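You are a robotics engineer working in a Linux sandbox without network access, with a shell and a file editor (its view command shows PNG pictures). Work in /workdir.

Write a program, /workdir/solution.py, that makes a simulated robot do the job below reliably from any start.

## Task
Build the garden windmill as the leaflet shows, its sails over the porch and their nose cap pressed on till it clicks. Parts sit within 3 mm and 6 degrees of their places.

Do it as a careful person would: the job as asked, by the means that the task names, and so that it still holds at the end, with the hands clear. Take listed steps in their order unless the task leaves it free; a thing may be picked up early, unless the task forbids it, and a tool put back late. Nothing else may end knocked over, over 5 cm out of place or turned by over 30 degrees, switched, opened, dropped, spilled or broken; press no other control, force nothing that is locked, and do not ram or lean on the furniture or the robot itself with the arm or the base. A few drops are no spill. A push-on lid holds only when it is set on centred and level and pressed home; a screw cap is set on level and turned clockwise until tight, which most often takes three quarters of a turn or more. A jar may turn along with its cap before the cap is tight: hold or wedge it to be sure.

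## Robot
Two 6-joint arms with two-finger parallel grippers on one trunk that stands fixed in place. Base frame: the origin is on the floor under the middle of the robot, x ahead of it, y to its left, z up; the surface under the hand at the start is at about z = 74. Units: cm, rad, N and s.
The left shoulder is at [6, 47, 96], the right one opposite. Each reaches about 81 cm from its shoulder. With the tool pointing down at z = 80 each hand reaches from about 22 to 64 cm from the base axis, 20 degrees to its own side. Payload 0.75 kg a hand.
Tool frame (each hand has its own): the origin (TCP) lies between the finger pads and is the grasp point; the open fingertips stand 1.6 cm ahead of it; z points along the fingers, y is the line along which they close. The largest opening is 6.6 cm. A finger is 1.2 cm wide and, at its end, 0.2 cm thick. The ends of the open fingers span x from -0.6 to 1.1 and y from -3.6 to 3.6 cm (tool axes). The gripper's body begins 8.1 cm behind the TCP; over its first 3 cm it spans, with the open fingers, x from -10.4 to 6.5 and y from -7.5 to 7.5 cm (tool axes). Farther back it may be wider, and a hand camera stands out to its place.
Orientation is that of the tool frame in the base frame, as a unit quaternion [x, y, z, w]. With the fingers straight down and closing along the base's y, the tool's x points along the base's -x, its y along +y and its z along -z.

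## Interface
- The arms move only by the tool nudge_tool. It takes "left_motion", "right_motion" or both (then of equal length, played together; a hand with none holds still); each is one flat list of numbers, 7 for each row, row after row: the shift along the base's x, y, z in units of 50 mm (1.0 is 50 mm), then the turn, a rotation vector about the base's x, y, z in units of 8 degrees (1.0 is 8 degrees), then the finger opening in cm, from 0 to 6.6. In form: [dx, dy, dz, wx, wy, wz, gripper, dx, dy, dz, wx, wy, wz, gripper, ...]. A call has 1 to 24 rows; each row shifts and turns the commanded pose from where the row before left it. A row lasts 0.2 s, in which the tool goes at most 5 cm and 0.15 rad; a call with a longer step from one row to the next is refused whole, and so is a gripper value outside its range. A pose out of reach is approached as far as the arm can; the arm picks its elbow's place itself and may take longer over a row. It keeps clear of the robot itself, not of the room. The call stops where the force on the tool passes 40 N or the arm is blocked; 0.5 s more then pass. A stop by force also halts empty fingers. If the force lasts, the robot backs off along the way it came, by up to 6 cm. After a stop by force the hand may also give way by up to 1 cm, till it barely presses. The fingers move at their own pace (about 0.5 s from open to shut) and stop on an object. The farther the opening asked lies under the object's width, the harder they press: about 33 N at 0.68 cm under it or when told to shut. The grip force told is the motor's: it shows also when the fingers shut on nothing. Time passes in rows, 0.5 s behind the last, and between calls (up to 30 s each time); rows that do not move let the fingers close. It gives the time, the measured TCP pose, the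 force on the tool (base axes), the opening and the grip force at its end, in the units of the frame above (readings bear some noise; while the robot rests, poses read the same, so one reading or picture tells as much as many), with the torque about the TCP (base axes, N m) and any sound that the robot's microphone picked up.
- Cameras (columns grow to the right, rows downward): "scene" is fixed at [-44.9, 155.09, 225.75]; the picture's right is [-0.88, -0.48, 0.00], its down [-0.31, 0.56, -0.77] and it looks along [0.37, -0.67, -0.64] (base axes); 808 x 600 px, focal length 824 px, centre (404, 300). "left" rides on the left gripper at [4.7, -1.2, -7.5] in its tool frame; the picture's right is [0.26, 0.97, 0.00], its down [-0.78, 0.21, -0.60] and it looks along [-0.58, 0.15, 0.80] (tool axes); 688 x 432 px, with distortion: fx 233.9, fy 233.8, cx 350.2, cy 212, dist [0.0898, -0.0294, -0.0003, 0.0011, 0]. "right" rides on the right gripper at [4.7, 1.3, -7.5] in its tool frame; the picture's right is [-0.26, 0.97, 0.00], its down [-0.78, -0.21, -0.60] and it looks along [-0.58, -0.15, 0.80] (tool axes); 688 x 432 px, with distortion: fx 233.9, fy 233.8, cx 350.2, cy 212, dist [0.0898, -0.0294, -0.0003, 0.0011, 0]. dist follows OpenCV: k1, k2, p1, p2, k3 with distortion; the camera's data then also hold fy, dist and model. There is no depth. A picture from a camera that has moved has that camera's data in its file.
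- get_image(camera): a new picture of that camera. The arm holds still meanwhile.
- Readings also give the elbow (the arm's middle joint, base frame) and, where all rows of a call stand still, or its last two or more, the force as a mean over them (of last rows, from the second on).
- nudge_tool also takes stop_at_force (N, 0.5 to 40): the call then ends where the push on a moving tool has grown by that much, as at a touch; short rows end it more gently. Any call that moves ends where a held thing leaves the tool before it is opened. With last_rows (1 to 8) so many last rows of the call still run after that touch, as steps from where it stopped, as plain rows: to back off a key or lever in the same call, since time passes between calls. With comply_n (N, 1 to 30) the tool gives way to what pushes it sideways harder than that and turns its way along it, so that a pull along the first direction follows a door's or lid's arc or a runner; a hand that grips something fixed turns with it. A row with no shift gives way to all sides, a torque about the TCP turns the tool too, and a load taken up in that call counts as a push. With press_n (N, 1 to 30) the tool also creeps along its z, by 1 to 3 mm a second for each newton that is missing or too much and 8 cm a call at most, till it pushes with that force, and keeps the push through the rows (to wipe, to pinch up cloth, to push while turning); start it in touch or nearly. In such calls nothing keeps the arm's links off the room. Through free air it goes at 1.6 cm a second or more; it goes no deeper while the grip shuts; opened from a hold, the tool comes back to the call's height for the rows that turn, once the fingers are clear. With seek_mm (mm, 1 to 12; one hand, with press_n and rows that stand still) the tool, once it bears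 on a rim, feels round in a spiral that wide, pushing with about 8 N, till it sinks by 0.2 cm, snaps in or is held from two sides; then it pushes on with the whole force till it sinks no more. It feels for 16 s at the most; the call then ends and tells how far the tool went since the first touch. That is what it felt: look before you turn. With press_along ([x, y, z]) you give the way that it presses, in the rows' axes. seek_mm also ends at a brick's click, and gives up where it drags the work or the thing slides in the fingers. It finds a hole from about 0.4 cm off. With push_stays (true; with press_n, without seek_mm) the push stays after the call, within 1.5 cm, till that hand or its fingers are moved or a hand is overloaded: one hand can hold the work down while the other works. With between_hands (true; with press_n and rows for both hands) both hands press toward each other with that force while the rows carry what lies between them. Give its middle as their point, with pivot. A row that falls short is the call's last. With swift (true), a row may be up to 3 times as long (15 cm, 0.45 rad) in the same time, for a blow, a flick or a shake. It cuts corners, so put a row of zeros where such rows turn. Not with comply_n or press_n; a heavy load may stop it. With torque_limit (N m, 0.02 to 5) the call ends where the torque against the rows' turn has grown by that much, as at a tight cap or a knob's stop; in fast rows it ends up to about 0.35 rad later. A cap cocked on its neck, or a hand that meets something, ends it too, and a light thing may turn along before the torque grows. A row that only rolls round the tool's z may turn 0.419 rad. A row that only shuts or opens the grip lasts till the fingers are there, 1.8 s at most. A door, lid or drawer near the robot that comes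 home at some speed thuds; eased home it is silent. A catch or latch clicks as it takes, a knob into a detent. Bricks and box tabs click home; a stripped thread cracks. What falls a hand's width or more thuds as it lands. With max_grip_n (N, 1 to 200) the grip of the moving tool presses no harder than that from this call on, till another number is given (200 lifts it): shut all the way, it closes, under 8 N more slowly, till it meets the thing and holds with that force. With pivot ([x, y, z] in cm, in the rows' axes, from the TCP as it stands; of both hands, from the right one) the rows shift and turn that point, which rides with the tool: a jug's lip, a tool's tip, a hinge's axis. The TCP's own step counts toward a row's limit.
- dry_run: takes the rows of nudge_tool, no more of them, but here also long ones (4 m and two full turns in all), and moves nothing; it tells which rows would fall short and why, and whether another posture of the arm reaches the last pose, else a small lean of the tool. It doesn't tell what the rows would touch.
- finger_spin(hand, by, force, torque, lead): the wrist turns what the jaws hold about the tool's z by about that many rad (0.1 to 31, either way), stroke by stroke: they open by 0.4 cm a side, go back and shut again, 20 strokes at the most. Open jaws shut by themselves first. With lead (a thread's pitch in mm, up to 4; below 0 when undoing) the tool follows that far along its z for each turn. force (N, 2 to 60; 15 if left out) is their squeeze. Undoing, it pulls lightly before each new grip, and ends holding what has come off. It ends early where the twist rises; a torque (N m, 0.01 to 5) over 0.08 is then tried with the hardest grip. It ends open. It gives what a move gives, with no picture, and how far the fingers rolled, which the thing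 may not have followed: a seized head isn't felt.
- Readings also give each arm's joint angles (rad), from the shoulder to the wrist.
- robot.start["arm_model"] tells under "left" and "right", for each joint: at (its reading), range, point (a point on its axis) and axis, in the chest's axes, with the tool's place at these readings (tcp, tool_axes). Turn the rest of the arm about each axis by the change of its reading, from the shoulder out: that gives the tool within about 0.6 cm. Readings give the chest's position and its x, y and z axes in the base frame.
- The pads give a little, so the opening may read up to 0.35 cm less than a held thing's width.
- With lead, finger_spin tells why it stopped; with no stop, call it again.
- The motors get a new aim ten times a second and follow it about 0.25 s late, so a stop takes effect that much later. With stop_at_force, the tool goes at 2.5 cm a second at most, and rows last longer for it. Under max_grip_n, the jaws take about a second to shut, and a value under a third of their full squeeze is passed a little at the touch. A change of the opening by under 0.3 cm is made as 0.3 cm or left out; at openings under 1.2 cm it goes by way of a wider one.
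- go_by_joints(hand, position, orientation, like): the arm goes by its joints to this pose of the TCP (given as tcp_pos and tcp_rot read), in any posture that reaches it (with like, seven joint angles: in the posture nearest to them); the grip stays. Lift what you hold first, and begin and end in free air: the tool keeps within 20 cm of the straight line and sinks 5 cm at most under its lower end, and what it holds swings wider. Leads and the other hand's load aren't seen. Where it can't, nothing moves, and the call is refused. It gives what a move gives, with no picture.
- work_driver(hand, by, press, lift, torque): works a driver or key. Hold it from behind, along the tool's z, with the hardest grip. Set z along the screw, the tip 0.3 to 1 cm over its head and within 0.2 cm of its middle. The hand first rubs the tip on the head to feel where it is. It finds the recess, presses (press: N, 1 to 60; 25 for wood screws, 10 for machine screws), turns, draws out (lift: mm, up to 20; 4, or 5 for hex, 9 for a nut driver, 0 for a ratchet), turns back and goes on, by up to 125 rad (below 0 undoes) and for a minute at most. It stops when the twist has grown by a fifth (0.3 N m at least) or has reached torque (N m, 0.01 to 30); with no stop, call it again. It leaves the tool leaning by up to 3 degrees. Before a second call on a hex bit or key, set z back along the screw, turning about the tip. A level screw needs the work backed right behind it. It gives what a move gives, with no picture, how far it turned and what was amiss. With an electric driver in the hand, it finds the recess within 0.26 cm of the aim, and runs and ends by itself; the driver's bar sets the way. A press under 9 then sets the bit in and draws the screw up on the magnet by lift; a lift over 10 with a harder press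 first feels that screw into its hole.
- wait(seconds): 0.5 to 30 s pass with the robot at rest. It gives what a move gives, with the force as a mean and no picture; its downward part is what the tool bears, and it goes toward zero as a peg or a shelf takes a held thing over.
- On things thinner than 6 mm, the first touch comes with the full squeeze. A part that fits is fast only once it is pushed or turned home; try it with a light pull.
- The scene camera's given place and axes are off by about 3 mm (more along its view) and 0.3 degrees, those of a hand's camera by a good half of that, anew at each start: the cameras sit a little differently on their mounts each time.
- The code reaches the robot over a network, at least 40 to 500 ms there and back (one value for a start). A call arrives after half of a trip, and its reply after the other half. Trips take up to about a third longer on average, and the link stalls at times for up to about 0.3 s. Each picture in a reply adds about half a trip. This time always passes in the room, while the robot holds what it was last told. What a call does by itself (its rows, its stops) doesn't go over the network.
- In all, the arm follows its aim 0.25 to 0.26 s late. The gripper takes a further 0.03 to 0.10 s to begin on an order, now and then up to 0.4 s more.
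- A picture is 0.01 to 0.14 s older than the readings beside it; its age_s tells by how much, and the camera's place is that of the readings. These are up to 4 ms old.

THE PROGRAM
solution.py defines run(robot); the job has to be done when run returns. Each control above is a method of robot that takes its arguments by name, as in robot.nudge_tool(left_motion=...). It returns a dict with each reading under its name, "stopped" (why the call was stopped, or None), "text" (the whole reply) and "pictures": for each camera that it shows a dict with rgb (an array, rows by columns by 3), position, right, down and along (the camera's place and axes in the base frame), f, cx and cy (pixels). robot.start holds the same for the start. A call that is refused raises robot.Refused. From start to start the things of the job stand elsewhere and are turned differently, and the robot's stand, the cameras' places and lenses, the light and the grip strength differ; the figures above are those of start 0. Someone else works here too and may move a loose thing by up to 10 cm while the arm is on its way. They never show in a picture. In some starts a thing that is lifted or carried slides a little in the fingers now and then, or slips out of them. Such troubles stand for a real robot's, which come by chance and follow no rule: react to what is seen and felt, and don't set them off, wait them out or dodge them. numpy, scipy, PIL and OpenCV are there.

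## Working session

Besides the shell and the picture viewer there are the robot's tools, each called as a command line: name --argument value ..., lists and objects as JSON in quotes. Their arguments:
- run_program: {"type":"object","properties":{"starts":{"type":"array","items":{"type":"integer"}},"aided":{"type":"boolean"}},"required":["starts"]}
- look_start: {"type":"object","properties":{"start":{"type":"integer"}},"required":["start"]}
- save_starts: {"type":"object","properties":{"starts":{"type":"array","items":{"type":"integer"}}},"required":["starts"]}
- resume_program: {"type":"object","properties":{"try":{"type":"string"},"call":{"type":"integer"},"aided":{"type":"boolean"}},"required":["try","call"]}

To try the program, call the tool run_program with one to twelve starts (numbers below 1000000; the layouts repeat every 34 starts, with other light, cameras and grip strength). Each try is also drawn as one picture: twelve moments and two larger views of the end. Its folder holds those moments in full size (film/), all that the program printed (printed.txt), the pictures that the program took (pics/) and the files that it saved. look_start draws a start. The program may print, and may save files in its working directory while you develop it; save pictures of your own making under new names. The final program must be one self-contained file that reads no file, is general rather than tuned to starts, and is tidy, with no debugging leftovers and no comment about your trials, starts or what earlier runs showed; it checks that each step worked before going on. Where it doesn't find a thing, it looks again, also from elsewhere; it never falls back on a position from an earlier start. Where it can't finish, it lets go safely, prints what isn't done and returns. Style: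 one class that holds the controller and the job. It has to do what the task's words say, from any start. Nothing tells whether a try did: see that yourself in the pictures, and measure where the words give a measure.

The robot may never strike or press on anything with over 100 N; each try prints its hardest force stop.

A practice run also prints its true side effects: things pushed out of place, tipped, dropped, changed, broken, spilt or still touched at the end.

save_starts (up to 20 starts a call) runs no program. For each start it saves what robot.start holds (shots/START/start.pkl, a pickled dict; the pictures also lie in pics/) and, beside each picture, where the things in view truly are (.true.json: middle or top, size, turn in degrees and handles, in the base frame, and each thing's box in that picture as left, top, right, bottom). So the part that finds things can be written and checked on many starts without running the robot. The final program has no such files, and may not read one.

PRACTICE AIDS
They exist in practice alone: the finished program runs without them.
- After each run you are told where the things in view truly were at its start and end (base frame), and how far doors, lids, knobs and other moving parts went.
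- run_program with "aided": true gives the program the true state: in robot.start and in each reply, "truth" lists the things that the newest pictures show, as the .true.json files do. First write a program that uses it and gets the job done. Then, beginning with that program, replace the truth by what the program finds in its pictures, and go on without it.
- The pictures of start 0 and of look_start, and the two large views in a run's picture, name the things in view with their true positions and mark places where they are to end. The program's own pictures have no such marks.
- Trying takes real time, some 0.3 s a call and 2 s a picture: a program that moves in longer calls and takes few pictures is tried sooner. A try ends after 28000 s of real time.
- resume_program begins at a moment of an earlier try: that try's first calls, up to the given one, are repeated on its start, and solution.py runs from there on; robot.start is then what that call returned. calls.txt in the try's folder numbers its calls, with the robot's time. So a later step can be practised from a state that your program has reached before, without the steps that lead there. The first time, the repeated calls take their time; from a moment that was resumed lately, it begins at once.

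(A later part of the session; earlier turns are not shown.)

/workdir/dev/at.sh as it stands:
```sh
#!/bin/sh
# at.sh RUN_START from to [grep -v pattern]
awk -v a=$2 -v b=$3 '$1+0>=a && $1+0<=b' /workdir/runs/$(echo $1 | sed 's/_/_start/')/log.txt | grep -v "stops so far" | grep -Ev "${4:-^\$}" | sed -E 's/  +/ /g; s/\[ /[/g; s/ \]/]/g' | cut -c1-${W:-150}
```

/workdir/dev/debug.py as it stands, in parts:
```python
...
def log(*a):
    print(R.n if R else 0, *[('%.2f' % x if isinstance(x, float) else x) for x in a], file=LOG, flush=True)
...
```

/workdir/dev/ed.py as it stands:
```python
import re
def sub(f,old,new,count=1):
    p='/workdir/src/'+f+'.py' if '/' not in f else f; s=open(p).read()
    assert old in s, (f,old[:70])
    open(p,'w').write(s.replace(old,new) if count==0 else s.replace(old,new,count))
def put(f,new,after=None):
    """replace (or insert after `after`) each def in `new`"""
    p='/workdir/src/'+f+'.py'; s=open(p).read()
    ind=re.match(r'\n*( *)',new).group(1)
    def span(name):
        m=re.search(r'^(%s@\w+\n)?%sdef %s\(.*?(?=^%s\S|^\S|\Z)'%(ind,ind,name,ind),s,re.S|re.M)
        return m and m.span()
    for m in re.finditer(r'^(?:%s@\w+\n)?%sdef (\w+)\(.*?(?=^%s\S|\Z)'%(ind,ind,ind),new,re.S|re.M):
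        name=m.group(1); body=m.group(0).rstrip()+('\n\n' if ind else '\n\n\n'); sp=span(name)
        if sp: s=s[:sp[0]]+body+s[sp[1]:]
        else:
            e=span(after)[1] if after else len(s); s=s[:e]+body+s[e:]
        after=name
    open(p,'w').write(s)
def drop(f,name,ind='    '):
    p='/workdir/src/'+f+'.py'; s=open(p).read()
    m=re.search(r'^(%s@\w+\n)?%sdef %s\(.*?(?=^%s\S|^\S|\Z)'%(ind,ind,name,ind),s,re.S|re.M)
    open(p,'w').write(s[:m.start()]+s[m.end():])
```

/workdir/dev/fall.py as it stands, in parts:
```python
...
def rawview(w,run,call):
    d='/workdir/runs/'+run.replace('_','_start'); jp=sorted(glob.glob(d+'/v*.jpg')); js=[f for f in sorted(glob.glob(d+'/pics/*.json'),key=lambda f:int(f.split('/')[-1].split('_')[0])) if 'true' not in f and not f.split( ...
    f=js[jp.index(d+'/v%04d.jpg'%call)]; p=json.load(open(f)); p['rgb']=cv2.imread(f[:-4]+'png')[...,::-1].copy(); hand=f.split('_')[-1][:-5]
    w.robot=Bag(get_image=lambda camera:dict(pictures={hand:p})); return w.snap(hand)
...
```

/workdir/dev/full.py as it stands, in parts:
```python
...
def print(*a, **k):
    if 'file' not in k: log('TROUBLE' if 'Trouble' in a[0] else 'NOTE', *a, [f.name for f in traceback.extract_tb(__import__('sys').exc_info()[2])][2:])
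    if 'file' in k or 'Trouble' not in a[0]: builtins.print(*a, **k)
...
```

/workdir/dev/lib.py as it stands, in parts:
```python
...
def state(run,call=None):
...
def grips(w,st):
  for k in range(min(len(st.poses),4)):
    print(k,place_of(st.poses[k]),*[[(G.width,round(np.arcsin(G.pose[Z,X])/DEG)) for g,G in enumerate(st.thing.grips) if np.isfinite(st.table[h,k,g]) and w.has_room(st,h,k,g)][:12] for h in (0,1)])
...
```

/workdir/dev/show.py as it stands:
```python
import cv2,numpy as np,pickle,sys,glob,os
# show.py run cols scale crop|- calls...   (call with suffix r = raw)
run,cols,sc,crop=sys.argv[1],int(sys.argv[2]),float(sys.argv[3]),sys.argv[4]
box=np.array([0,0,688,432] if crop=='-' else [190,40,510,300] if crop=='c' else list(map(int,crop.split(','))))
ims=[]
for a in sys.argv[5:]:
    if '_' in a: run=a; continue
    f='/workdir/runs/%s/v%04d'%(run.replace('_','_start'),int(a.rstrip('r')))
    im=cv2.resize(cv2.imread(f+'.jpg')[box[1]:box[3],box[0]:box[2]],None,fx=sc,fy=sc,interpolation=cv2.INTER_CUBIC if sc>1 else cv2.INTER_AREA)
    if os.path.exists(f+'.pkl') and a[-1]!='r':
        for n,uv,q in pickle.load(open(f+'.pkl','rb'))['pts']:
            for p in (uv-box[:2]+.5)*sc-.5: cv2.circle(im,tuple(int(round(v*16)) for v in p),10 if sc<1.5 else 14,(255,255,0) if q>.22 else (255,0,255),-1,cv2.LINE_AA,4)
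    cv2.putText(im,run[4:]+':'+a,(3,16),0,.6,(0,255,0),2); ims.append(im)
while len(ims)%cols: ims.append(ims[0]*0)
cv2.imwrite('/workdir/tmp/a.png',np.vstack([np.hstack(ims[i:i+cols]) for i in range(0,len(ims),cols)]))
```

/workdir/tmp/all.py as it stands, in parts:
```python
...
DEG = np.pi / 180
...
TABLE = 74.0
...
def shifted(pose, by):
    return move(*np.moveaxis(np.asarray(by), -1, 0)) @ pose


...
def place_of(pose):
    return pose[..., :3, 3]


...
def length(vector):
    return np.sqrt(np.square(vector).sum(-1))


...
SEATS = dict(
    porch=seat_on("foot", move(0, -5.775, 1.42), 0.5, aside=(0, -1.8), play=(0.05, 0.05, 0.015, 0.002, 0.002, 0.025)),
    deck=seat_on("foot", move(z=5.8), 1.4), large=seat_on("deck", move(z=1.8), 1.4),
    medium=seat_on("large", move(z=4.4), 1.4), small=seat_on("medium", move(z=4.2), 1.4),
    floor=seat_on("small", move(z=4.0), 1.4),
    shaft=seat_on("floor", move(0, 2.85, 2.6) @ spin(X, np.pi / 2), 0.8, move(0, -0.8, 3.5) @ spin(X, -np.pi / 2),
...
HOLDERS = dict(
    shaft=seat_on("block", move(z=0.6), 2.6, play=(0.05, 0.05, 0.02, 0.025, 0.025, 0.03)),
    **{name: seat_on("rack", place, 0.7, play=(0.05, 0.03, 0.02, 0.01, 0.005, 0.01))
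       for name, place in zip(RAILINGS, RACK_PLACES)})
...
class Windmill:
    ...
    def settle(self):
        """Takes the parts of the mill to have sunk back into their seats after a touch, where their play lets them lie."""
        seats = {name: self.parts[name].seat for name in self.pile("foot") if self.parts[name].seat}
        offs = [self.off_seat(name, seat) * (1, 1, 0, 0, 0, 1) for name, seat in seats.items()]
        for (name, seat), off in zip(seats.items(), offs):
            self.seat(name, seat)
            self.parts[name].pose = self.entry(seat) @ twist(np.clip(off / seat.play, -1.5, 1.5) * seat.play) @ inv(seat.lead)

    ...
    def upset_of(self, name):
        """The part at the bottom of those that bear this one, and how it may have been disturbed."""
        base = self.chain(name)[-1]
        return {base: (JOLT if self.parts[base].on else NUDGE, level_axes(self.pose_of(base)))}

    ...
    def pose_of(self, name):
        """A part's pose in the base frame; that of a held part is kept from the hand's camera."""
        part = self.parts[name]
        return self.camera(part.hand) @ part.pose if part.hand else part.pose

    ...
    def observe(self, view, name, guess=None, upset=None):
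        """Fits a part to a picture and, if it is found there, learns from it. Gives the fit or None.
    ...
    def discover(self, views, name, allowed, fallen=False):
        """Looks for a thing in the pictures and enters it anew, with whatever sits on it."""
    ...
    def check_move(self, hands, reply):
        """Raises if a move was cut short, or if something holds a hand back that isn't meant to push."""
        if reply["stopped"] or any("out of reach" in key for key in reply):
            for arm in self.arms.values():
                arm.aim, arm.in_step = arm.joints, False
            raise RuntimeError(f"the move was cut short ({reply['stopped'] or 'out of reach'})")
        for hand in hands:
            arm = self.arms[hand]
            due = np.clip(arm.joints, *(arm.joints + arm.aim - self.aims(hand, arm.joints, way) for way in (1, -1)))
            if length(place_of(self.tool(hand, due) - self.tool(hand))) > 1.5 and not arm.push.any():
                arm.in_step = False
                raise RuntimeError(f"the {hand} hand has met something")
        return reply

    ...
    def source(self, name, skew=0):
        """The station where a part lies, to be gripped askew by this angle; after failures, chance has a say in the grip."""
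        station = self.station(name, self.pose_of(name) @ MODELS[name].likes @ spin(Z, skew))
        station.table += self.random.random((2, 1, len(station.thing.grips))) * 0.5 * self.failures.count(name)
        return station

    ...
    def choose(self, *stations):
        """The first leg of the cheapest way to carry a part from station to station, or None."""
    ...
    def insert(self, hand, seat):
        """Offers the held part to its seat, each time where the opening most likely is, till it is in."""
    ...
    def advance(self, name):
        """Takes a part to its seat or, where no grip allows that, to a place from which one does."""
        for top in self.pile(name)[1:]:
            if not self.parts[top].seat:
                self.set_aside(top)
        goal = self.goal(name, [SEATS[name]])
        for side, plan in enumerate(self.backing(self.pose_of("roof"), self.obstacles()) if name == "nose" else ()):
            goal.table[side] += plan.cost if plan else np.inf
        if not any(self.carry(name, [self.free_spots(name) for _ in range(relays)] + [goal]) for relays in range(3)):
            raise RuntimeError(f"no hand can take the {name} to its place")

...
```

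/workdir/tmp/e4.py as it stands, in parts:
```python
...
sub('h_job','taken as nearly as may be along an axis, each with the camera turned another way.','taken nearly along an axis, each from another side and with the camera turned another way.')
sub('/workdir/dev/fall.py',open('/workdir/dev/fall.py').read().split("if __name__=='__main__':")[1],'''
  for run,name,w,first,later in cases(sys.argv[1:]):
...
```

```bash
cd /workdir && sed -n 1,482p src/e_belief.py | head -c 29500
```

```text
# ---------------------------------------------------------------- the job

def seat_on(base, pose, rim, lead=np.eye(4), aside=(0, 0), yields=False, hinge=None, drop=0, enough=0.25,
            play=(0.03, 0.03, 0.015, 0.002, 0.002, 0.016)):
    """A part's place on another.

    The part comes in against the z of `lead`, which are axes on it, from a start that may lie aside, and may first
    touch `rim` short of its place. A base that yields gives way to a light push, maybe by tipping about the x of
    `hinge`. The part goes the last `drop` by its own weight, and counts as in from `enough` on. `play` is how loosely
    it sits.
    """
    return Bag(on=base, pose=pose, rim=rim, lead=lead, start=np.r_[aside, rim + 2], yields=yields, hinge=hinge,
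               short=drop + 0.1 * yields, enough=enough, play=play)


def spot_at(pose):
    return seat_on(None, pose, 0.1, level_axes(pose), enough=0.45, play=(0.3, 0.3, 0.02, 0.002, 0.002, 0.05))


STOREYS = ["large", "medium", "small"]
SAILS = ["cream", "red"]
FIXTURES = ["rack", "block", "leaflet"]
FITTINGS = ["porch", "finial"] + RAILINGS
STEPS = ["porch", "deck"] + RAILINGS + STOREYS + ["floor", "shaft", "roof", "cream", "red", "nose", "finial"]
SEATS = dict(
    porch=seat_on("foot", move(0, -5.775, 1.42), 0.5, aside=(0, -1.8), play=(0.05, 0.05, 0.015, 0.002, 0.002, 0.025)),
    deck=seat_on("foot", move(z=5.8), 1.4), large=seat_on("deck", move(z=1.8), 1.4),
    medium=seat_on("large", move(z=4.4), 1.4), small=seat_on("medium", move(z=4.2), 1.4),
    floor=seat_on("small", move(z=4.0), 1.4),
    shaft=seat_on("floor", move(0, 2.85, 2.6) @ spin(X, np.pi / 2), 0.8, move(0, -0.8, 3.5) @ spin(X, -np.pi / 2),
                  play=(0.05, 0.05, 0.02, 0.006, 0.01, 0.015)),
    roof=seat_on("floor", move(z=1.8), 1.6, play=(0.06, 0.06, 0.02, 0.003, 0.003, 0.012)),
    cream=seat_on("shaft", move(z=7.6), 3.3, yields=True, play=(0.03, 0.03, 0.08, 0.03, 0.03, 0.03)),
    red=seat_on("shaft", upright(0, 0, 8.8, np.pi / 2), 2.1, yields=True, play=(0.03, 0.03, 0.08, 0.03, 0.03, 0.04)),
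    finial=seat_on("roof", move(0, -0.1, 3.0), 1.1, drop=0.3, enough=0.55, play=(0.05, 0.05, 0.03, 0.03, 0.03, 0.03)),
    nose=seat_on("shaft", move(z=10.0), 0.9, yields=True, enough=0.45, play=(0.03, 0.03, 0.05, 0.02, 0.02, 0.02)),
    **{name: seat_on("deck", turn @ move(0, -7.7, 0.8), 0.77, yields=True, hinge=turn @ move(y=-4.8), enough=0.3,
                     play=(0.025, 0.025, 0.015, 0.02, 0.002, 0.008))
       for name, turn in zip(RAILINGS, spin(Z, np.arange(8) * np.pi / 4))})
HOLDERS = dict(
    shaft=seat_on("block", move(z=0.6), 2.6, play=(0.05, 0.05, 0.02, 0.025, 0.025, 0.03)),
    **{name: seat_on("rack", place, 0.7, play=(0.05, 0.03, 0.02, 0.01, 0.005, 0.01))
       for name, place in zip(RAILINGS, RACK_PLACES)})
LOOKALIKES = dict(foot=4, deck=2, porch=2, floor=2, roof=2, large=2, medium=2, small=2)
SEARCH_ORDER = ["red", "leaflet", "deck", "rack", "cream", "floor", *STOREYS, "roof", "block", "porch", "finial", "nose"]
OUTLOOKS = ((30, 13, -15, -5), (40, 13, -15, 4), (50, 14, -18, 17), (52, 38, -15, 15), (42, 42, -15, 3), (30, 42, -15, -5))
YARD = solid_set([(lathe(12, (21, 0), (21, 9)), "slab")], 50)
SHED_WALL = solid_set([(box(-99, 99, -99, -TABLE_HALF[Y] - 4, 0, 99), "rack")], 99)
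SCRAPE = np.array([1, 1, 8])
DRAG = 8.0
PATIENCE = 12
FOUND = 0.25
SURE = 0.47
DETOUR = 2.0
STAND_OFF = 3.5
LIFT = 3.5
SLIP = (0.3, 0.03, 0.3, 0.03, 0.15, 0.02)
NUDGE = (0.5, 0.5, 0.02, 0.002, 0.002, 0.12)
TIP = (0.03, 0.05, 0.03, 0.1, 0.015, 0.005)
JOLT = (0.4, 0.4, 0.3, 0.08, 0.08, 0.1)

ARM_DOUBTS = dict(base=(0.35, 0.35, 0.35, 0.007, 0.007, 0.007), offsets=(0.015, 0.015, 0.015, 0.045, 0.04, 0.045),
                  mount=(0.17, 0.17, 0.35, 0.003, 0.003, 0.003), sway=(0.025, 0.025, 0.025, 0.002, 0.002, 0.002))
ON_TABLE = (1.5, 1.5, 0.02, 0.002, 0.002, 0.2)


class Windmill:
    """The controller and the job."""

    def __init__(self, robot):
        self.robot = robot
        self.random = np.random.default_rng(0)
        self.parts, self.arms, self.reversible, self.table = {}, {}, {}, None
        self.unsure, self.failures, self.reviewed, self.sited, self.snapped = [], [], None, False, False
        names = [(hand, kind) for hand in HANDS for kind in ARM_DOUBTS] + ["foot"] + STEPS + FIXTURES
        self.slots = {name: slice(6 * k, 6 * k + 6) for k, name in enumerate(names)}
        self.doubt = np.zeros((6 * len(names), 6 * len(names)))
        for hand in HANDS:
            joints = np.delete(robot.start["arm_model"][hand]["at"], 2) * JOINT_SIGNS[hand]
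            mount = inv(SHOULDERS[hand] @ joint_frames(joints)[-1]) @ camera_pose(robot.start["pictures"][hand])
            self.arms[hand] = Bag(base=SHOULDERS[hand], offsets=np.zeros(6), mount=mount, sway=np.eye(4),
                                  told_mount=mount, joints=joints, aim=joints, in_step=False, parked=False,
                                  opening=WIDEST, width=WIDEST, load=None, grip=None, origin=None, tries=0,
                                  push=np.zeros(6))
        self.doubt_arms()

    # ------------------------------------------------------------ what is believed to be where

    def doubt_arms(self):
        for hand in HANDS:
            for kind, spread in ARM_DOUBTS.items():
                self.tie((hand, kind), np.diag(np.square(spread)))

    def tie(self, name, noise, source=None):
        """Makes the error of a state that of `source`, a linear map of all errors, plus noise."""
        slot = self.slots[name]
        source = np.zeros((6, len(self.doubt))) if source is None else source
        shared = source @ self.doubt
        self.doubt[slot], self.doubt[:, slot] = shared, shared.T
        self.doubt[slot, slot] = shared @ source.T + noise

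    def loosen(self, name, spread, axes=np.eye(4)):
        """Allows that a part, with what rests on it, has moved by about this much, in axes given from its own."""
        root = np.zeros((len(self.doubt), 6))
        for other in self.pile(name):
            root[self.slots[other]] = adjoint(inv(self.pose_of(other)) @ self.pose_of(name) @ axes) * spread
        self.doubt += root @ root.T

    def pile(self, name):
        """A part and all that rests on it."""
        return [name] + [top for other, part in self.parts.items() if part.on == name for top in self.pile(other)]

    def pass_to(self, name, hand):
        """Takes a part to ride with this hand from now on, or with none."""
        part, pose, motion = self.parts[name], self.pose_of(name), self.part_motion(name)
        self.arms[hand or part.hand].load = hand and name
        if hand:
            pose, motion = inv(self.camera(hand)) @ pose, motion - self.hand_motion(hand, pose)
            part.on = part.seat = None
        part.pose, part.hand = pose, hand
        self.tie(name, 0, motion)

    def enter(self, name, pose, spread, on=None, axes=np.eye(4)):
        """Takes a part to be at this pose, resting on another part or else on the table."""
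        source = adjoint(inv(pose) @ self.pose_of(on)) @ self.part_motion(on) if on else None
        self.parts[name] = Bag(model=MODELS[name], pose=pose, hand=None, on=on, seat=None)
        self.tie(name, 0, source)
        self.loosen(name, spread, axes)

    def set_down(self, name, pose, spread):
        """Takes a part to rest at about this pose, on the table or on or against a pair of sails that lies there."""
        corners = apply(pose, MODELS[name].corners)
        sole = corners[corners[:, Z] < corners[:, Z].min() + 0.05]
        on, level, heights = None, 0, np.array([0.39, 0.6, 1.2])
        for sails in self.parts.keys() & SAILS if name in ("finial", "nose") else ():
            probes = np.r_[sole.mean(0)[:2], TABLE - 0.1] + np.outer(heights, UP)
            away = distance_to(MODELS[sails].bulk, apply(inv(self.pose_of(sails)), probes))
            if away.min() < 1.5:
                on, level = sails, max(level, *heights * (away < 0.05))
        self.enter(name, shifted(pose, (TABLE + level - sole[:, Z].min()) * UP),
                   (spread, spread, 0.2 if on else 0.02, 0.002, 0.002, 0.08), axes=inv(pose) @ move(*sole.mean(0)))
        self.parts[name].on = on

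    def chain(self, name):
        """A part and those that bear it, as far as they sit in seats."""
        return [name] + (self.chain(self.parts[name].on) if self.parts[name].seat else [])

    def seat(self, name, seat):
        """Takes a part to sit in a seat, as loosely as that lets it."""
        self.enter(name, self.seat_pose(seat), seat.play, seat.on, seat.lead)
        self.parts[name].seat = seat

    def mounted(self, name):
        return name in self.parts and self.parts[name].seat is SEATS.get(name, False)

    def aloft(self, name):
        return name in SEATS and self.pose_of(name)[Z, 3] > TABLE + 1.3

    def settle(self):
        """Takes the parts of the mill to have sunk back into their seats after a touch, where their play lets them lie."""
        seats = {name: self.parts[name].seat for name in self.pile("foot") if self.parts[name].seat}
        offs = [self.off_seat(name, seat) * (1, 1, 0, 0, 0, 1) for name, seat in seats.items()]
        for (name, seat), off in zip(seats.items(), offs):
            self.seat(name, seat)
            self.parts[name].pose = self.entry(seat) @ twist(np.clip(off / seat.play, -1.5, 1.5) * seat.play) @ inv(seat.lead)

    def allow_lean(self, seat):
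        """Allows that the parts under a seat have given way a little to a push."""
        for base in self.chain(seat.on):
            self.loosen(base, (0.02, 0.02, 0.04, 0.01, 0.01, 0.007))

    def seat_pose(self, seat):
        return self.pose_of(seat.on) @ seat.pose if seat.on else seat.pose

    def entry(self, seat):
        """Axes at the end of a part's way into a seat; z points back along that way."""
        return self.seat_pose(seat) @ seat.lead

    def off_seat(self, name, seat):
        """The twist by which a part lies off a seat, in the axes of its entry."""
        return untwist(inv(self.entry(seat)) @ self.pose_of(name) @ seat.lead)

    def entered(self, name, seat):
        """Whether a part is at least part of the way into a seat."""
        off = self.off_seat(name, seat)
        return length(off[:2]) < 0.5 and length(off[3:]) < 0.2 and -0.5 < off[Z] < seat.rim + 0.4

    def upset_of(self, name):
        """The part at the bottom of those that bear this one, and how it may have been disturbed."""
        base = self.chain(name)[-1]
        return {base: (JOLT if self.parts[base].on else NUDGE, level_axes(self.pose_of(base)))}

    def set_joints(self, hand, joints):
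        """Notes a new posture; the part of the arm's error that depends on posture fades with the change."""
        arm, slot = self.arms[hand], self.slots[hand, "sway"]
        kept = np.exp(-length(joints - arm.joints) / 0.6)
        arm.joints, arm.sway = joints, twist(kept * untwist(arm.sway))
        self.tie((hand, "sway"), (1 - kept ** 2) * np.diag(np.square(ARM_DOUBTS["sway"])),
                 kept * np.eye(len(self.doubt))[slot])

    def tool(self, hand, joints=None):
        arm = self.arms[hand]
        return arm.base @ joint_frames((arm.joints if joints is None else joints) + arm.offsets)[-1] @ arm.sway

    def camera(self, hand, joints=None):
        return self.tool(hand, joints) @ self.arms[hand].mount

    def joints_for(self, hand, tool):
        arm = self.arms[hand]
        return solve_joints(inv(arm.base) @ tool @ inv(arm.sway)) - arm.offsets

    def pose_of(self, name):
        """A part's pose in the base frame; that of a held part is kept from the hand's camera."""
        part = self.parts[name]
        return self.camera(part.hand) @ part.pose if part.hand else part.pose

    def hand_motion(self, hand, pose):
        """How all errors move a pose that rides with the hand's camera, in that pose's axes."""
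        arm, motion, into = self.arms[hand], np.zeros((6, len(self.doubt))), inv(pose)
        for kind, axes in (("base", arm.base), ("sway", self.tool(hand)), ("mount", self.camera(hand))):
            motion[:, self.slots[hand, kind]] = adjoint(into @ axes)
        motion[:, self.slots[hand, "offsets"]] = joint_motion(arm.joints + arm.offsets, inv(arm.base) @ pose)
        return motion

    def part_motion(self, name):
        """How all errors move a part, in its own axes."""
        hand = self.parts[name].hand
        motion = self.hand_motion(hand, self.pose_of(name)) if hand else np.zeros((6, len(self.doubt)))
        motion[:, self.slots[name]] = np.eye(6)
        return motion

    def correct(self, motion, information, pull):
        """The Kalman update for evidence about the twist that `motion` maps the errors to."""
        shared = self.doubt @ motion.T
        gain = shared @ inv(np.eye(len(motion)) + information @ motion @ shared)
        self.doubt -= gain @ information @ shared.T
        self.doubt = (self.doubt + self.doubt.T) / 2
        steps = (gain @ pull).reshape(-1, 6)
        for name, step, change in zip(self.slots, steps, twist(steps)):
            if name in self.parts:
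                self.parts[name].pose = self.parts[name].pose @ change
            elif isinstance(name, tuple):
                arm, kind = vars(self.arms[name[0]]), name[1]
                arm[kind] = arm[kind] + step if kind == "offsets" else arm[kind] @ change

    # ------------------------------------------------------------ seeing

    def snap(self, hand):
        """A new picture from a hand's camera, with the fingers masked."""
        arm = self.arms[hand]
        view = develop(self.robot.get_image(camera=hand)["pictures"][hand])
        self.set_joints(hand, solve_joints(inv(SHOULDERS[hand]) @ view.pose @ inv(arm.told_mount)))
        view.hand, view.joints, view.pose, view.whole = hand, arm.joints, self.camera(hand), view.free.copy()
        view.jaws, arm.view = self.jaws(view.pose), view
        for corners in (FINGER, KNUCKLE):
            for jaw in np.split(jaw_points(corners, arm.width), 2):
                blank_out(view, view.free, apply(inv(arm.mount), jaw), 5)
        return view

    def jaws(self, camera):
        """All four fingers as bodies, in a camera's axes."""
        return [(JAW, inv(camera) @ self.tool(hand) @ np.diag([1, side, 1, 1]) @ move(y=arm.width / 2))
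                for hand, arm in self.arms.items() for side in (1, -1)]

    def recall(self, view):
        """Puts the belief about an arm into the posture in which it took this picture."""
        self.set_joints(view.hand, view.joints)
        view.pose = self.camera(view.hand)

    def scene(self, view, thing, pose, but=None):
        """A thing at this pose and, behind it in the list, the parts that may overlap it in the picture."""
        into = inv(view.pose)
        bodies = [(thing, into @ pose)]
        bodies += [(part.model, into @ self.pose_of(name)) for name, part in self.parts.items() if name != but]
        bodies += view.jaws
        boxes = [project(view, apply(at, solids.corners)) for solids, at in bodies]
        return [body for body, corners in zip(bodies, boxes)
                if (corners.min(0) <= boxes[0].max(0)).all() and (corners.max(0) >= boxes[0].min(0)).all()]

    def scene_of(self, view, name):
        return self.scene(view, MODELS[name], self.pose_of(name), name)

    def observe(self, view, name, guess=None, upset=None):
        """Fits a part to a picture and, if it is found there, learns from it. Gives the fit or None.

        An upset is a spread and axes by which the part may have moved; it counts if the picture clearly says so.
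        """
        view.pose, pose = self.camera(view.hand), self.pose_of(name)
        if self.parts[name].hand == view.hand:
            view = changed(view, free=view.whole)
        motion = self.part_motion(name) - self.hand_motion(view.hand, pose)
        noise = self.fit_noise(view, self.parts[name].model, pose)
        spread, bodies = motion @ self.doubt @ motion.T + noise, self.scene_of(view, name)
        if guess is None:
            fit = fit_body(view, bodies, spread, self.random)
        else:
            fit = fit_body(view, [(self.parts[name].model, guess)], 100 * noise, self.random)
            fit.pull += fit.information @ untwist(inv(pose) @ view.pose @ guess)
        moved, least = 0, 1.3 * support(fit) + 0.7 if fit else 0
        for scale in (0.3, 1, 1) if upset else ():
            root = adjoint(upset[1]) * upset[0] * scale
            other = fit_body(view, bodies, spread + root @ root.T, self.random)
            if other and other.quality > 0.29 and support(other) > least:
                fit, moved, least = other, scale, 1.1 * support(other)
        part = self.parts[name]
        if upset and (part.hand or part.on) and fit and fit.quality <= FOUND:
            jump = far_fit(view, bodies, spread, upset, 2 * support(fit) + 10, self.random)
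            if jump is not None:
                self.trace("jump", name, untwist(inv(upset[1]) @ jump @ upset[1]))
                part.pose = part.pose @ jump
                self.loosen(name, np.multiply(upset[0], 2), inv(jump) @ upset[1])
                return self.observe(view, name)
        if moved:
            self.trace("upset", name, moved, fit.step, support(fit))
            self.loosen(name, np.multiply(upset[0], moved), upset[1])
        if fit:
            fit.found = fit.quality > FOUND
            if fit.found:
                damping = inv(np.eye(6) + fit.information @ noise)
                self.correct(motion, damping @ fit.information, damping @ fit.pull)
        return fit

    def look(self, hand, **upsets):
        """Takes a picture and learns from every part in it, the largest first and those that may have moved last."""
        view, ranks = self.snap(hand), {}
        for name, part in self.parts.items():
            points = apply(inv(view.pose) @ self.pose_of(name), part.model.bulk.points)
            pixels = project(view, points)
            pixels = pixels[lookup(view.whole if part.hand else view.free, pixels) > 0]
            if len(pixels) > 2 and name != "leaflet" and length(points).min() < 45:
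                ranks[name] = bool(upsets.keys() & self.chain(name)), name not in upsets, -length(np.ptp(pixels, axis=0))
        view.fits = {name: self.observe(view, name, upset=upsets.get(name)) for name in sorted(ranks, key=ranks.get)}
        view.found = [name for name, fit in view.fits.items() if fit and fit.found]
        return view

    def pin(self, motion, off, spread):
        """Learns that a twist, believed to be `off`, is in fact nil within this spread."""
        information = np.diag(np.power(spread, -2.0))
        self.correct(motion, information, -information @ off)

    @staticmethod
    def fit_noise(view, thing, pose):
        """The error that a fit keeps however many edges it has, from blur and flaws of the model."""
        sight = place_of(inv(pose) @ view.pose) - thing.middle
        across = 0.004 + 0.1 * length(sight) / view.f
        noise = np.diag(np.repeat([across ** 2, (0.001 + 0.7 * across / thing.radius) ** 2], 3))
        noise[:3, :3] += np.outer(sight, sight) * (0.7 * across / thing.radius) ** 2
        return adjoint(move(*thing.middle)) @ noise @ adjoint(move(*thing.middle)).T

    def mark_claimed(self, views, under=()):
        """Marks what known parts account for; those named as `under` count as ground to stand on."""
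        for view in views:
            view.pose, view.unclaimed, view.ground = self.camera(view.hand, view.joints), view.free.copy(), view.wood.copy()
            for name, part in self.parts.items():
                mask = np.ones_like(view.free) if name in under else view.unclaimed
                for corners, _ in part.model.bulk.shapes:
                    blank_out(view, mask, apply(inv(view.pose) @ self.pose_of(name), corners), 1)
                for paint in np.unique(part.model.paints, axis=0) if name in under else ():
                    like = likeness(view, view.tone[mask == 0], paint, np.float32(1))
                    view.ground[mask == 0] = np.maximum(view.ground[mask == 0], like)

    def on_table(self, points, margin=0.5):
        return (np.abs(apply(inv(self.table), points)) < TABLE_HALF - margin)[..., :2].all(-1)

    def judge(self, found, thing, rest=np.eye(4), slack=1.5):
        """Fits a thing to the pictures near a pose that its colours suggest; gives the merit of that find."""
        root = adjoint(inv(rest)) * (0.3, 0.3, 0.15, 0.01, 0.01, 0.02 + 0.2 / thing.radius) * slack
        fits = [fit_body(view, self.scene(view, thing, found.pose), root @ root.T, self.random)
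                for view in found.views]
        found.fits, found.rest = [fit for fit in fits if fit], rest
        counts = np.array([len(fit.weights) for fit in found.fits])
        found.merit = counts @ [fit.quality for fit in found.fits] / (20 + counts.sum()) + 0.5 * found.score * counts.any()
        self.trace("cand", thing.key, place_of(found.pose), yaw_of(found.pose) / DEG, found.score, found.merit, found.pose[Z, Z])
        return found.merit

    def locate(self, views, thing, allowed, rests=(np.eye(4),), slack=1.5):
        """The best place on the table for a thing by colours and edges, or None if there is no good one."""
        best = None
        for rest in rests:
            for rank, found in enumerate(search(views, thing, rest, self.random, allowed)):
                if rank >= (4 if best and best.merit > SURE else 10):
                    break
                if found.score > 0.01 and self.judge(found, thing, rest, slack) > (best.merit if best else 0.27):
                    best = found
        if best:
            step = max(best.fits, key=lambda fit: fit.quality * fit.weights.sum()).step
            best.pose = standing(stance_of(best.pose @ twist(step) @ inv(best.rest))) @ best.rest
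        return best

    def locate_fallen(self, views, thing, last, home):
        """The best pose for a thing that has fallen from `last`: home in its seat, or on other things and maybe aslant."""
        chart, finds = relief(self.obstacles(), place_of(last)), []
        bodies = [(part.model, part.pose) for part in self.parts.values()]
        for view in views:
            view.ground, view.unclaimed = as_expected(view, bodies), view.free
        guesses = [search_fallen(views, thing, last, chart, self.random) for _ in range(5)] + [home, last] * 2
        for pose in [*guesses, *tumbled(thing, np.repeat(guesses, 6, axis=0), chart, 0.35, self.random)]:
            spread = np.diag(np.square(JOLT))
            for view in self.random.permutation(views):
                fit = fit_body(view, self.scene(view, thing, pose), spread, self.random)
                if fit and fit.quality > FOUND:
                    pose, spread = pose @ twist(fit.step), inv(inv(spread) + 0.002 * fit.information)
            found = Bag(pose=pose, views=views, score=np.mean([match(view, templates(thing), pose[None]) for view in views]))
            if found.score > 0.01 and sunk_in(chart, thing, pose) < 0.9 and self.judge(found, thing, slack=0.5) > SURE:
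                finds.append(found)
        return max(finds, key=lambda found: sum(map(support, found.fits)), default=None)

    def learn_from(self, views, names):
        """Learns from pictures of a round that the arms have just ended."""
        for view in views:
            self.recall(view)
            for name in names:
                self.observe(view, name)
        for view in views:
            self.recall(self.arms[view.hand].view)

    def face_right_way(self, views, name):
        """Turns the belief about a nearly symmetric part the way the colours say, and notes if they leave doubt."""
        turns = LOOKALIKES[name]
        ways, misses = spin(Z, np.arange(turns) * 2 * np.pi / (turns * MODELS[name].turns)), 0
        for view in views:
            view.pose = self.camera(view.hand, view.joints)
            (thing, pose), *others = self.scene_of(view, name)
            misses += mismatches(view, [[(thing, pose @ way)] + others for way in ways], apply(pose, thing.corners))
        self.relabel(name, ways[misses.argmin()])
        self.reversible[name] = np.diff(np.sort(misses))[0] < 90
        self.trace("facing", name, misses - misses.min())

    def relabel(self, name, turn):
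        """Gives a part new axes, as where a turn leaves it the same."""
        self.parts[name].pose = self.parts[name].pose @ turn
        self.tie(name, 0, adjoint(inv(turn)) @ np.eye(len(self.doubt))[self.slots[name]])

    def anchor_cameras(self, views):
        """Finds the foot with each hand's camera, which sets the arms' geometry roughly right."""
        self.mark_claimed(views)
        sightings = []
        for hand in HANDS:
            finds = [self.locate([view], MODELS["foot"], ahead, slack=3) for view in views if view.hand == hand]
            found = max(filter(None, finds), key=lambda found: found.merit * len(found.fits[0].weights) ** 0.3)
            sightings.append((found.views[0], inv(found.views[0].pose) @ found.pose))
        pose = sightings[0][0].pose @ sightings[0][1]
        for _ in range(2):
            self.doubt_arms()
            self.enter("foot", standing(stance_of(pose)), np.multiply(ON_TABLE, (4, 4, 1, 1, 1, 1)))
            for view, seen in sightings:
                self.recall(view)
                quarters = round((yaw_of(pose) - yaw_of(view.pose @ seen)) / (np.pi / 2))
                self.observe(view, "foot", seen @ spin(Z, quarters * np.pi / 2))
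            self.learn_from(views, ["foot"])
            pose = self.pose_of("foot")
        self.mark_claimed(views)
        self.table = find_table(views)

    def discover(self, views, name, allowed, fallen=False):
        """Looks for a thing in the pictures and enters it anew, with whatever sits on it."""
        seats = {other: seat for other, seat in HOLDERS.items() if seat.on == name}
        known = dict(self.parts)
        if name in known:
            seats = {other: known[other].seat for other in self.pile(name)[1:] if self.chain(other)[-1] == name}
        self.parts = {other: part for other, part in known.items() if other not in (name, *seats)}
        self.mark_claimed(views, under=SAILS if name in ("finial", "nose") else ())
        thing = laden(name, seats)
        found = self.locate(views, thing, allowed, [np.eye(4), *TOPPLED.get(name, [])], 6 if name == "leaflet" else 1.5)
        perched = fallen and self.locate_fallen(views, thing, known[name].pose, self.seat_pose(SEATS[name]))
        self.parts = known
        if perched and not (found and found.merit > perched.merit - 0.1):
            found = perched
            self.enter(name, found.pose, np.multiply(JOLT, 0.4))
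        elif found:
            self.set_down(name, found.pose, 3 if name == "leaflet" else 0.3)
            if name in LOOKALIKES and not seats:
                self.face_right_way(found.views, name)
        if found:
            for other, seat in seats.items():
                self.seat(other, seat)
            self.learn_from(found.views, [name, *seats])
        return found

    def trace(self, *what):
        pass
```

```bash
cd /workdir && W=120 dev/at.sh 049_130 205 236 "cand" | head -30; W=120 dev/at.sh 049_130 205 219 | grep cand | sort -k8 -n -r | awk '{print}' | sort -t']' -k2.1 | head -0; grep -E "^21[0-9] cand" runs/049_start130/log.txt | head -24 | cut -c1-90; cat dev/fall.py; cd dev; python show.py 049_130 3 0.7 - 209 212 215 220 2>&1 | tail -3
```

```text
205 DROP deck way [45.89 2.47 82.77] 1.00
206 TROUBLE Trouble with the deck: forced drop. ['advance', '<genexpr>', 'carry', 'deliver', 'travel', 'follow', 'spill'
217 facing deck [0. 207.5]
217 ===== deck cpu 121
217 plan deck to foot skew 0.00 right 0.71 3.00 0.34
220 look right rac:45 foo:37 rai1:44 rai3:39 rai5:40 rai7:43 rai4:39 rai2:42 por:59 cre:68 dec:17
220 TROUBLE Trouble with the deck: the deck is not where it was. ['advance', '<genexpr>', 'carry', 'take', 'reach_for']
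223 look left foo:43 red:34 cre:58 dec:19
225 look left foo:48 rac:36 dec:14
225 review deck -2
233 facing deck [0. 277.65]
233 ===== deck cpu 124
233 plan deck to foot skew 0.00 left 0.78 3.00 -0.34
235 look left foo:43 lar:76 dec:18
235 TROUBLE Trouble with the deck: the deck is not where it was. ['advance', '<genexpr>', 'carry', 'take', 'reach_for']
217 cand white [46.07  2.28 74.  ] -22.18 0.30 0.55 1.00
217 cand white [46.31  2.27 74.  ] 86.29 0.27 0.46 1.00
217 cand white [46.09  2.16 74.  ] -24.24 0.29 0.55 1.00
217 cand white [46.21  2.45 74.  ] -12.79 0.30 0.55 1.00
217 cand white [45.85  2.47 74.8 ] 72.40 0.26494876 0.56 1.00
217 cand white [45.85  2.46 74.8 ] 72.50 0.26397765 0.56 1.00
217 cand white [45.87  2.45 74.76] 27.34 0.25849074 0.53 1.00
217 cand white [45.83  2.43 74.77] 72.33 0.2620114 0.56 1.00
217 cand white [45.83  2.43 74.77] 72.31 0.26165128 0.56 1.00
217 cand white [45.85  2.46 74.8 ] 72.48 0.2646045 0.56 1.00
217 cand white [45.83  2.43 74.77] 72.34 0.26153624 0.56 1.00
217 cand white [45.86  2.46 74.78] 72.49 0.26376453 0.56 1.00
217 cand white [45.86  2.46 74.79] 72.44 0.26298627 0.57 1.00
217 cand white [45.83  2.43 74.77] 72.30 0.26194492 0.57 1.00
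217 cand white [45.86  2.46 74.78] 72.52 0.26393244 0.56 1.00
217 cand white [45.87  2.45 74.75] 72.49 0.26392794 0.56 1.00
217 cand white [45.84  2.46 74.8 ] 72.42 0.26451972 0.56 1.00
217 cand white [45.87  2.45 74.77] 72.44 0.26421508 0.56 1.00
217 cand white [45.87  2.45 74.76] 72.46 0.2640142 0.57 1.00
217 cand white [45.85  2.46 74.8 ] 72.49 0.26417628 0.56 1.00
217 cand white [45.84  2.46 74.81] 72.40 0.26453906 0.56 1.00
217 cand white [45.83  2.43 74.76] 27.16 0.25213316 0.53 1.00
217 cand white [45.82  2.43 74.77] 27.13 0.25261483 0.53 1.00
217 cand white [45.86  2.45 74.77] 27.39 0.2586383 0.54 1.00
exec(open('/workdir/dev/lib.py').read())
import re
def rawview(w,run,call):
    d='/workdir/runs/'+run.replace('_','_start'); jp=sorted(glob.glob(d+'/v*.jpg')); js=[f for f in sorted(glob.glob(d+'/pics/*.json'),key=lambda f:int(f.split('/')[-1].split('_')[0])) if 'true' not in f and not f.split('/')[-1].startswith('000')]
    f=js[jp.index(d+'/v%04d.jpg'%call)]; p=json.load(open(f)); p['rgb']=cv2.imread(f[:-4]+'png')[...,::-1].copy(); hand=f.split('_')[-1][:-5]
    w.robot=Bag(get_image=lambda camera:dict(pictures={hand:p})); return w.snap(hand)
def cases(runs):
    for d in sorted(sum([glob.glob('/workdir/runs/%s*'%r.replace('_','_start')) for r in runs],[])):
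        L=open(d+'/log.txt').read().split('\n'); run=d.split('/')[-1].replace('start','')
        for i,l in enumerate(L):
            m=re.match(r'(\d+) DROP (\w+)',l) or re.match(r'(\d+) TROUBLE Trouble with the (\w+): .*left the tool',l)
            if not m or m[2]=='foot': continue
            call,name=int(m[1]),m[2]; rev=next(x for x in L[i:] if ' review ' in x); rc=int(rev.split()[0])
            shots=[int(f[-8:-4]) for f in sorted(glob.glob(d+'/v*.jpg'))]; first=[c for c in shots if call<c<=rc]
            if int(rev.split()[-1])>0: continue
            st=max(int(f[-8:-4]) for f in glob.glob(d+'/state*') if int(f[-8:-4])<=call); w=state(run,st)
            v=pickle.load(open(d+'/v%04d.pkl'%rc,'rb'))
            for n,p in v['parts'].items(): w.parts[n].pose=p
            for k in ('base','offsets','mount','sway','joints','width'): setattr(w.arms[v['hand']],k,getattr(v['arm'],k))
            w.arms[OTHER[v['hand']]].joints=PARKED
            yield run,name,w,first,[c for c in shots if c>rc][:3]
if __name__=='__main__':
  for run,name,w,first,later in cases(sys.argv[1:]):
    views=[rawview(w,run,c) for c in first[-2:]+later[:1]]; t=time.time()
    if w.pose_of(name)[Z,3]<81: continue
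    f=w.discover(views,name,w.on_table,True); plan=w.choose(w.source(name),w.goal(name,[SEATS[name]]))
    print(run,name,'%.0fs'%(time.time()-t),w.off_seat(name,SEATS[name]),f and round(f.merit,2),plan and (plan.hand,round(plan.cost,2),plan.start),end=' ')
    if w.sits(name,SEATS[name]):
        n=dict(deck='large',floor='roof').get(name) or STEPS[STEPS.index(name)+1]; w.parts[n].pose=w.seat_pose(SEATS[n])@move(z=1.5); p=w.parts.pop(n)
        f=w.locate_fallen(views,MODELS[n],p.pose,w.seat_pose(SEATS[n])); print('NEG',n,f and f.merit,end='')
    print(flush=True)
    im=cv2.resize(cv2.imread(f+'.jpg')[box[1]:box[3],box[0]:box[2]],None,fx=sc,fy=sc,interpolation=cv2.INTER_CUBIC if sc>1 else cv2.INTER_AREA)
                  ~~~~~~~~~~~~~~~~~~~~^^^^^^^^^^^^^^^^^^^^^^^^^^^^^
TypeError: 'NoneType' object is not subscriptable
```

```bash
cd /workdir && ls runs/049_start140/v07[0-2]*.jpg runs/049_start140/v069*.jpg | tr '\n' ' ' | sed 's#runs/049_start140/##g'; grep -E "^(69|70)[0-9] cand" runs/049_start140/log.txt | head -8 | cut -c1-90; cd dev; python show.py 049_140 3 0.6 - $(ls ../runs/049_start140/v069[1-9].jpg ../runs/049_start140/v070*.jpg | sed -E 's/.*v0*([0-9]+).jpg/\1r/' | head -6) 2>&1 | tail -3
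```

```text
v0697.jpg v0699.jpg v0701.jpg v0703.jpg v0705.jpg v0707.jpg v0709.jpg v0711.jpg v0713.jpg v0715.jpg v0717.jpg v0719.jpg v0721.jpg v0723.jpg v0725.jpg v0729.jpg 701 cand pale [56.59 27.02 74.  ] -76.21 0.09 0.20 1.00
701 cand pale [36.86  7.32 74.  ] 57.04 0.14 0.00 1.00
701 cand pale [36.88  7.4  74.  ] 54.47 0.14 0.00 1.00
701 cand pale [56.73 26.98 74.  ] -165.61 0.09 0.22 1.00
701 cand pale [33.52 13.94 74.  ] -109.71 0.04 0.00 1.00
701 cand pale [32.88 11.55 74.  ] 74.12 0.02 0.00 1.00
701 cand pale [36.43  7.62 74.  ] -162.30 0.09 0.00 1.00
701 cand pale [57.1  26.93 74.  ] 17.13 0.08 0.22 1.00
```

View /workdir/tmp/a.png

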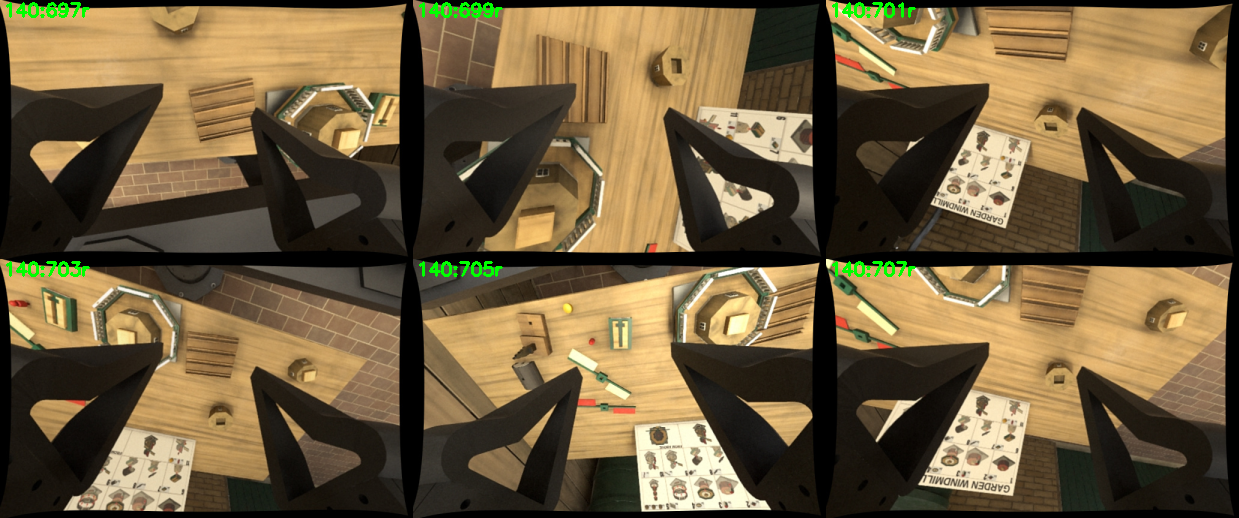

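```bash
cd /workdir && grep -E "left the tool|has left the hand" runs/0{36,37,38,40,41,45,46,48,49}_start*/log.txt | grep TROUBLE | sed -E "s#runs/##; s#/log.txt##; s/TROUBLE Trouble with the //; s/the move was cut short //; s/; the commanded.*one\)\.//; s/'//g; s/advance, <genexpr>, carry, //; s/, drive, drive, check_move//; s/: the held thing left the tool//" | cut -c1-150; W=130 dev/at.sh 049_134 660 706 "cand|look" | head -30
```

```text
036_start39:104 foot: (stopped in row 14 (left hand) [place_foot, slide_foot, follow, drive, drive]
036_start39:746 roof: the roof has left the hand. [deliver, insert, hover, check_load]
036_start42:82 foot: (stopped in row 11 (left hand) [place_foot, slide_foot, follow, drive, drive]
036_start42:105 foot: (stopped in row 11 (left hand) [place_foot, slide_foot, follow, drive, drive]
036_start42:1287 medium: (stopped in row 8 (left hand) [deliver, glide, follow, drive, drive]
036_start42:1311 medium: (stopped in row 8 (left hand) [deliver, glide, follow, drive, drive]
036_start43:135 foot: (stopped in row 10 (right hand) [place_foot, slide_foot, follow, drive, drive]
036_start47:651 floor: (stopped in row 5 (right hand) [deliver, travel, follow, drive, drive]
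037_start49:82 foot: (stopped in row 17 (right hand) [place_foot, slide_foot, follow]
037_start49:143 deck: (stopped in row 7 (left hand) [deliver, travel, follow]
037_start49:171 deck: (stopped in row 5 (left hand) [deliver, travel, follow]
037_start51:97 foot: (stopped in row 14 (right hand) [place_foot, slide_foot, follow]
037_start51:201 foot: (stopped (right hand) [place_foot, slide_foot, let_go, set_aim, check_move]
037_start52:87 foot: (stopped in row 15 (right hand) [place_foot, slide_foot, follow]
037_start52:165 foot: (stopped (right hand) [place_foot, slide_foot, let_go, set_aim, check_move]
037_start54:122 foot: (stopped in row 13 (right hand) [place_foot, slide_foot, follow]
037_start54:149 foot: (stopped in row 12 (right hand) [place_foot, slide_foot, follow]
037_start55:165 foot: (stopped in row 19 (right hand) [place_foot, slide_foot, follow]
037_start57:207 foot: (stopped (left hand) [place_foot, slide_foot, let_go, set_aim, check_move]
037_start57:770 medium: (stopped in row 7 (left hand) [deliver, glide, follow]
037_start58:156 foot: (stopped in row 11 (right hand) [place_foot, slide_foot, follow]
037_start58:204 foot: (stopped in row 9 (right hand) [place_foot, slide_foot, follow]
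038_start60:796 floor: (stopped in row 7 (right hand) [deliver, travel, follow]
038_start61:718 floor: (stopped in row 7 (right hand) [deliver, travel, follow]
038_start66:753 floor: (stopped in row 5 (right hand) [deliver, travel, follow]
041_start91:591 large: (stopped in row 6 (left hand) [deliver, travel, follow]
045_start100:256 deck: (stopped in row 5 (left hand) [deliver, travel, follow]
045_start120:629 small: (stopped in row 1 (left hand) [deliver, travel, follow]
045_start97:59 foot: (stopped in row 6 (right hand) [place_foot, set_aside, carry, deliver, glide, follow]
046_start109:166 deck: (stopped (left hand) [deliver, insert, hover, poise, edge, edge_to, set_aim, check_move]
046_start111:868 roof: (stopped in row 7 (right hand) [deliver, glide, follow]
046_start121:827 red: (stopped in row 19 (right hand) [deliver, travel, follow]
048_start122:209 deck: (stopped in row 7 (left hand) [deliver, back_off, glide, follow, follow]
048_start122:644 large: (stopped in row 7 (left hand) [deliver, back_off, glide, follow, follow]
048_start123:212 deck: (stopped in row 9 (left hand) [deliver, travel, follow, follow]
048_start124:787 railing 5: (stopped in row 1 (left hand) [deliver, watch, travel, follow, follow]
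048_start125:735 large: (stopped in row 8 (left hand) [deliver, back_off, glide, follow, follow]
048_start155:615 medium: (stopped in row 9 (left hand) [deliver, travel, follow, follow]
049_start134:682 large: (stopped in row 7 (left hand) [deliver, back_off, glide, follow, follow]
049_start134:703 large: (stopped in row 20 (left hand) [deliver, travel, follow, follow]
661 lower [-0.03 -0.06 0.64 -0.01 -0. -0.] [0. 0. 0.01]
664 lower [0. 0.06 0.41 0. 0. 0.] [0.01 -0. 0.]
667 lower [-0.03 0.06 0.03 -0. 0. 0.] [-0. 0.01 0.01]
673 left railing 5 True [0.03 0.03 -0.02 0. 0.01 -0.]
673 ===== large cpu 105
673 plan large to deck skew 0.00 left 0.07 3.00 -0.17
680 at grip [-0.05 0.03 0.07 -0. -0. -0.]
682 NOTE stopped in row 7 (left hand): the held thing left the tool; the commanded pose is now the measured one
682 TROUBLE Trouble with the large: the move was cut short (stopped in row 7 (left hand): the held thing left the tool; the comman
693 facing large [0. 1750.14]
693 ===== large cpu 109
693 plan large to deck skew 0.00 left 0.11 3.00 -0.17
699 at grip [0.04 0.04 0.07 -0. -0. -0.]
702 held 2.94 [-0.03 0. -0.11 0. 0. 0.]
703 NOTE heard: thud
703 NOTE stopped in row 20 (left hand): the held thing left the tool; the commanded pose is now the measured one
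703 TROUBLE Trouble with the large: the move was cut short (stopped in row 20 (left hand): the held thing left the tool; the comma
```

```bash
cd /workdir && cat > tmp/e.py <<'E'
import sys; sys.path.insert(0,'/workdir/dev')
from ed import *
sub('e_belief','''        if perched and not (found and found.merit > perched.merit - 0.1):
            found = perched
''','''        if perched and found:
            apart = place_of(perched.pose - found.pose)
            perched = apart[Z] > 0.3 and (length(apart) < 2 or perched.merit > found.merit + 0.1) and perched
        if perched:
            found = perched
''')
sub('e_belief','''        return name in SEATS and self.pose_of(name)[Z, 3] > TABLE + 1.3
''','''        return name in SEATS and self.pose_of(name)[Z, 3] > TABLE + (1.3 if name in ("finial", "nose", *HOLDERS) else 0.3)
''')
sub('h_job','''        goal = self.goal(name, [SEATS[name]])
        for side, plan''','''        if name == "nose":  # it pushes the sails home before it
            self.settle()
        goal = self.goal(name, [SEATS[name]])
        for side, plan''')
E
python tmp/e.py; cat > tmp/t.py <<'E'
exec(open('/workdir/dev/fall.py').read().split("if __name__")[0])
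w=state('049_142',1228); w.settle()
goal=w.goal('nose',[SEATS['nose']]); grips(w,goal)
for run,st,calls,last in (('049_130',None,(213,215,217),(45.89,2.47,82.77)),('049_138',None,None,(44.3,6.08,82.66))):
    d='/workdir/runs/'+run.replace('_','_start'); L=open(d+'/log.txt').read().split('\n'); c=int(next(l for l in L if 'DROP' in l).split()[0])
    shots=[int(f[-8:-4]) for f in sorted(glob.glob(d+'/v*.jpg'))]; calls=[s for s in shots if s>c][:3]
    w=state(run,calls[-1]); w.parts['deck'].pose=shifted(w.parts['deck'].pose,np.array(last)-place_of(w.parts['deck'].pose))
    views=[rawview(w,run,c) for c in calls]
    f=w.discover(views,'deck',w.on_table,True); plan=w.choose(w.source('deck'),w.goal('deck',[SEATS['deck']]))
    print(run,place_of(w.pose_of('deck')),np.arccos(w.pose_of('deck')[Z,Z])/DEG,f.merit,plan and (plan.hand,plan.cost))
    nxt=[s for s in shots if s>calls[-1]][:3]
    for s in nxt:
        v=rawview(w,run,s); fit=w.observe(v,'deck',upset=w.upset_of('deck')['deck']); print(s,fit.quality)
E
python tmp/t.py
```

```text
0 [ 42.16 -13.4   96.84] [] [(2.0, 0), (2.0, 10), (2.0, -10), (2.0, -20), (2.0, -30), (2.0, -40), (2.0, -50), (2.0, 0), (2.0, 10), (2.0, -10), (2.0, 20), (2.0, -20)]
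049_130 [45.85  2.45 74.77] 4.851679278180164 0.5685585177664811 ('right', np.float64(0.6642395757708749))
220 0.47267480147632995
223 0.48846736063863655
225 0.5558698583706573
049_138 [44.63  6.99 75.09] 7.09110816611565 0.6520563813783848 ('left', np.float64(0.2805182383764757))
215 0.5286843372767075
217 0.5365567882471318
219 0.5695742394666504
```

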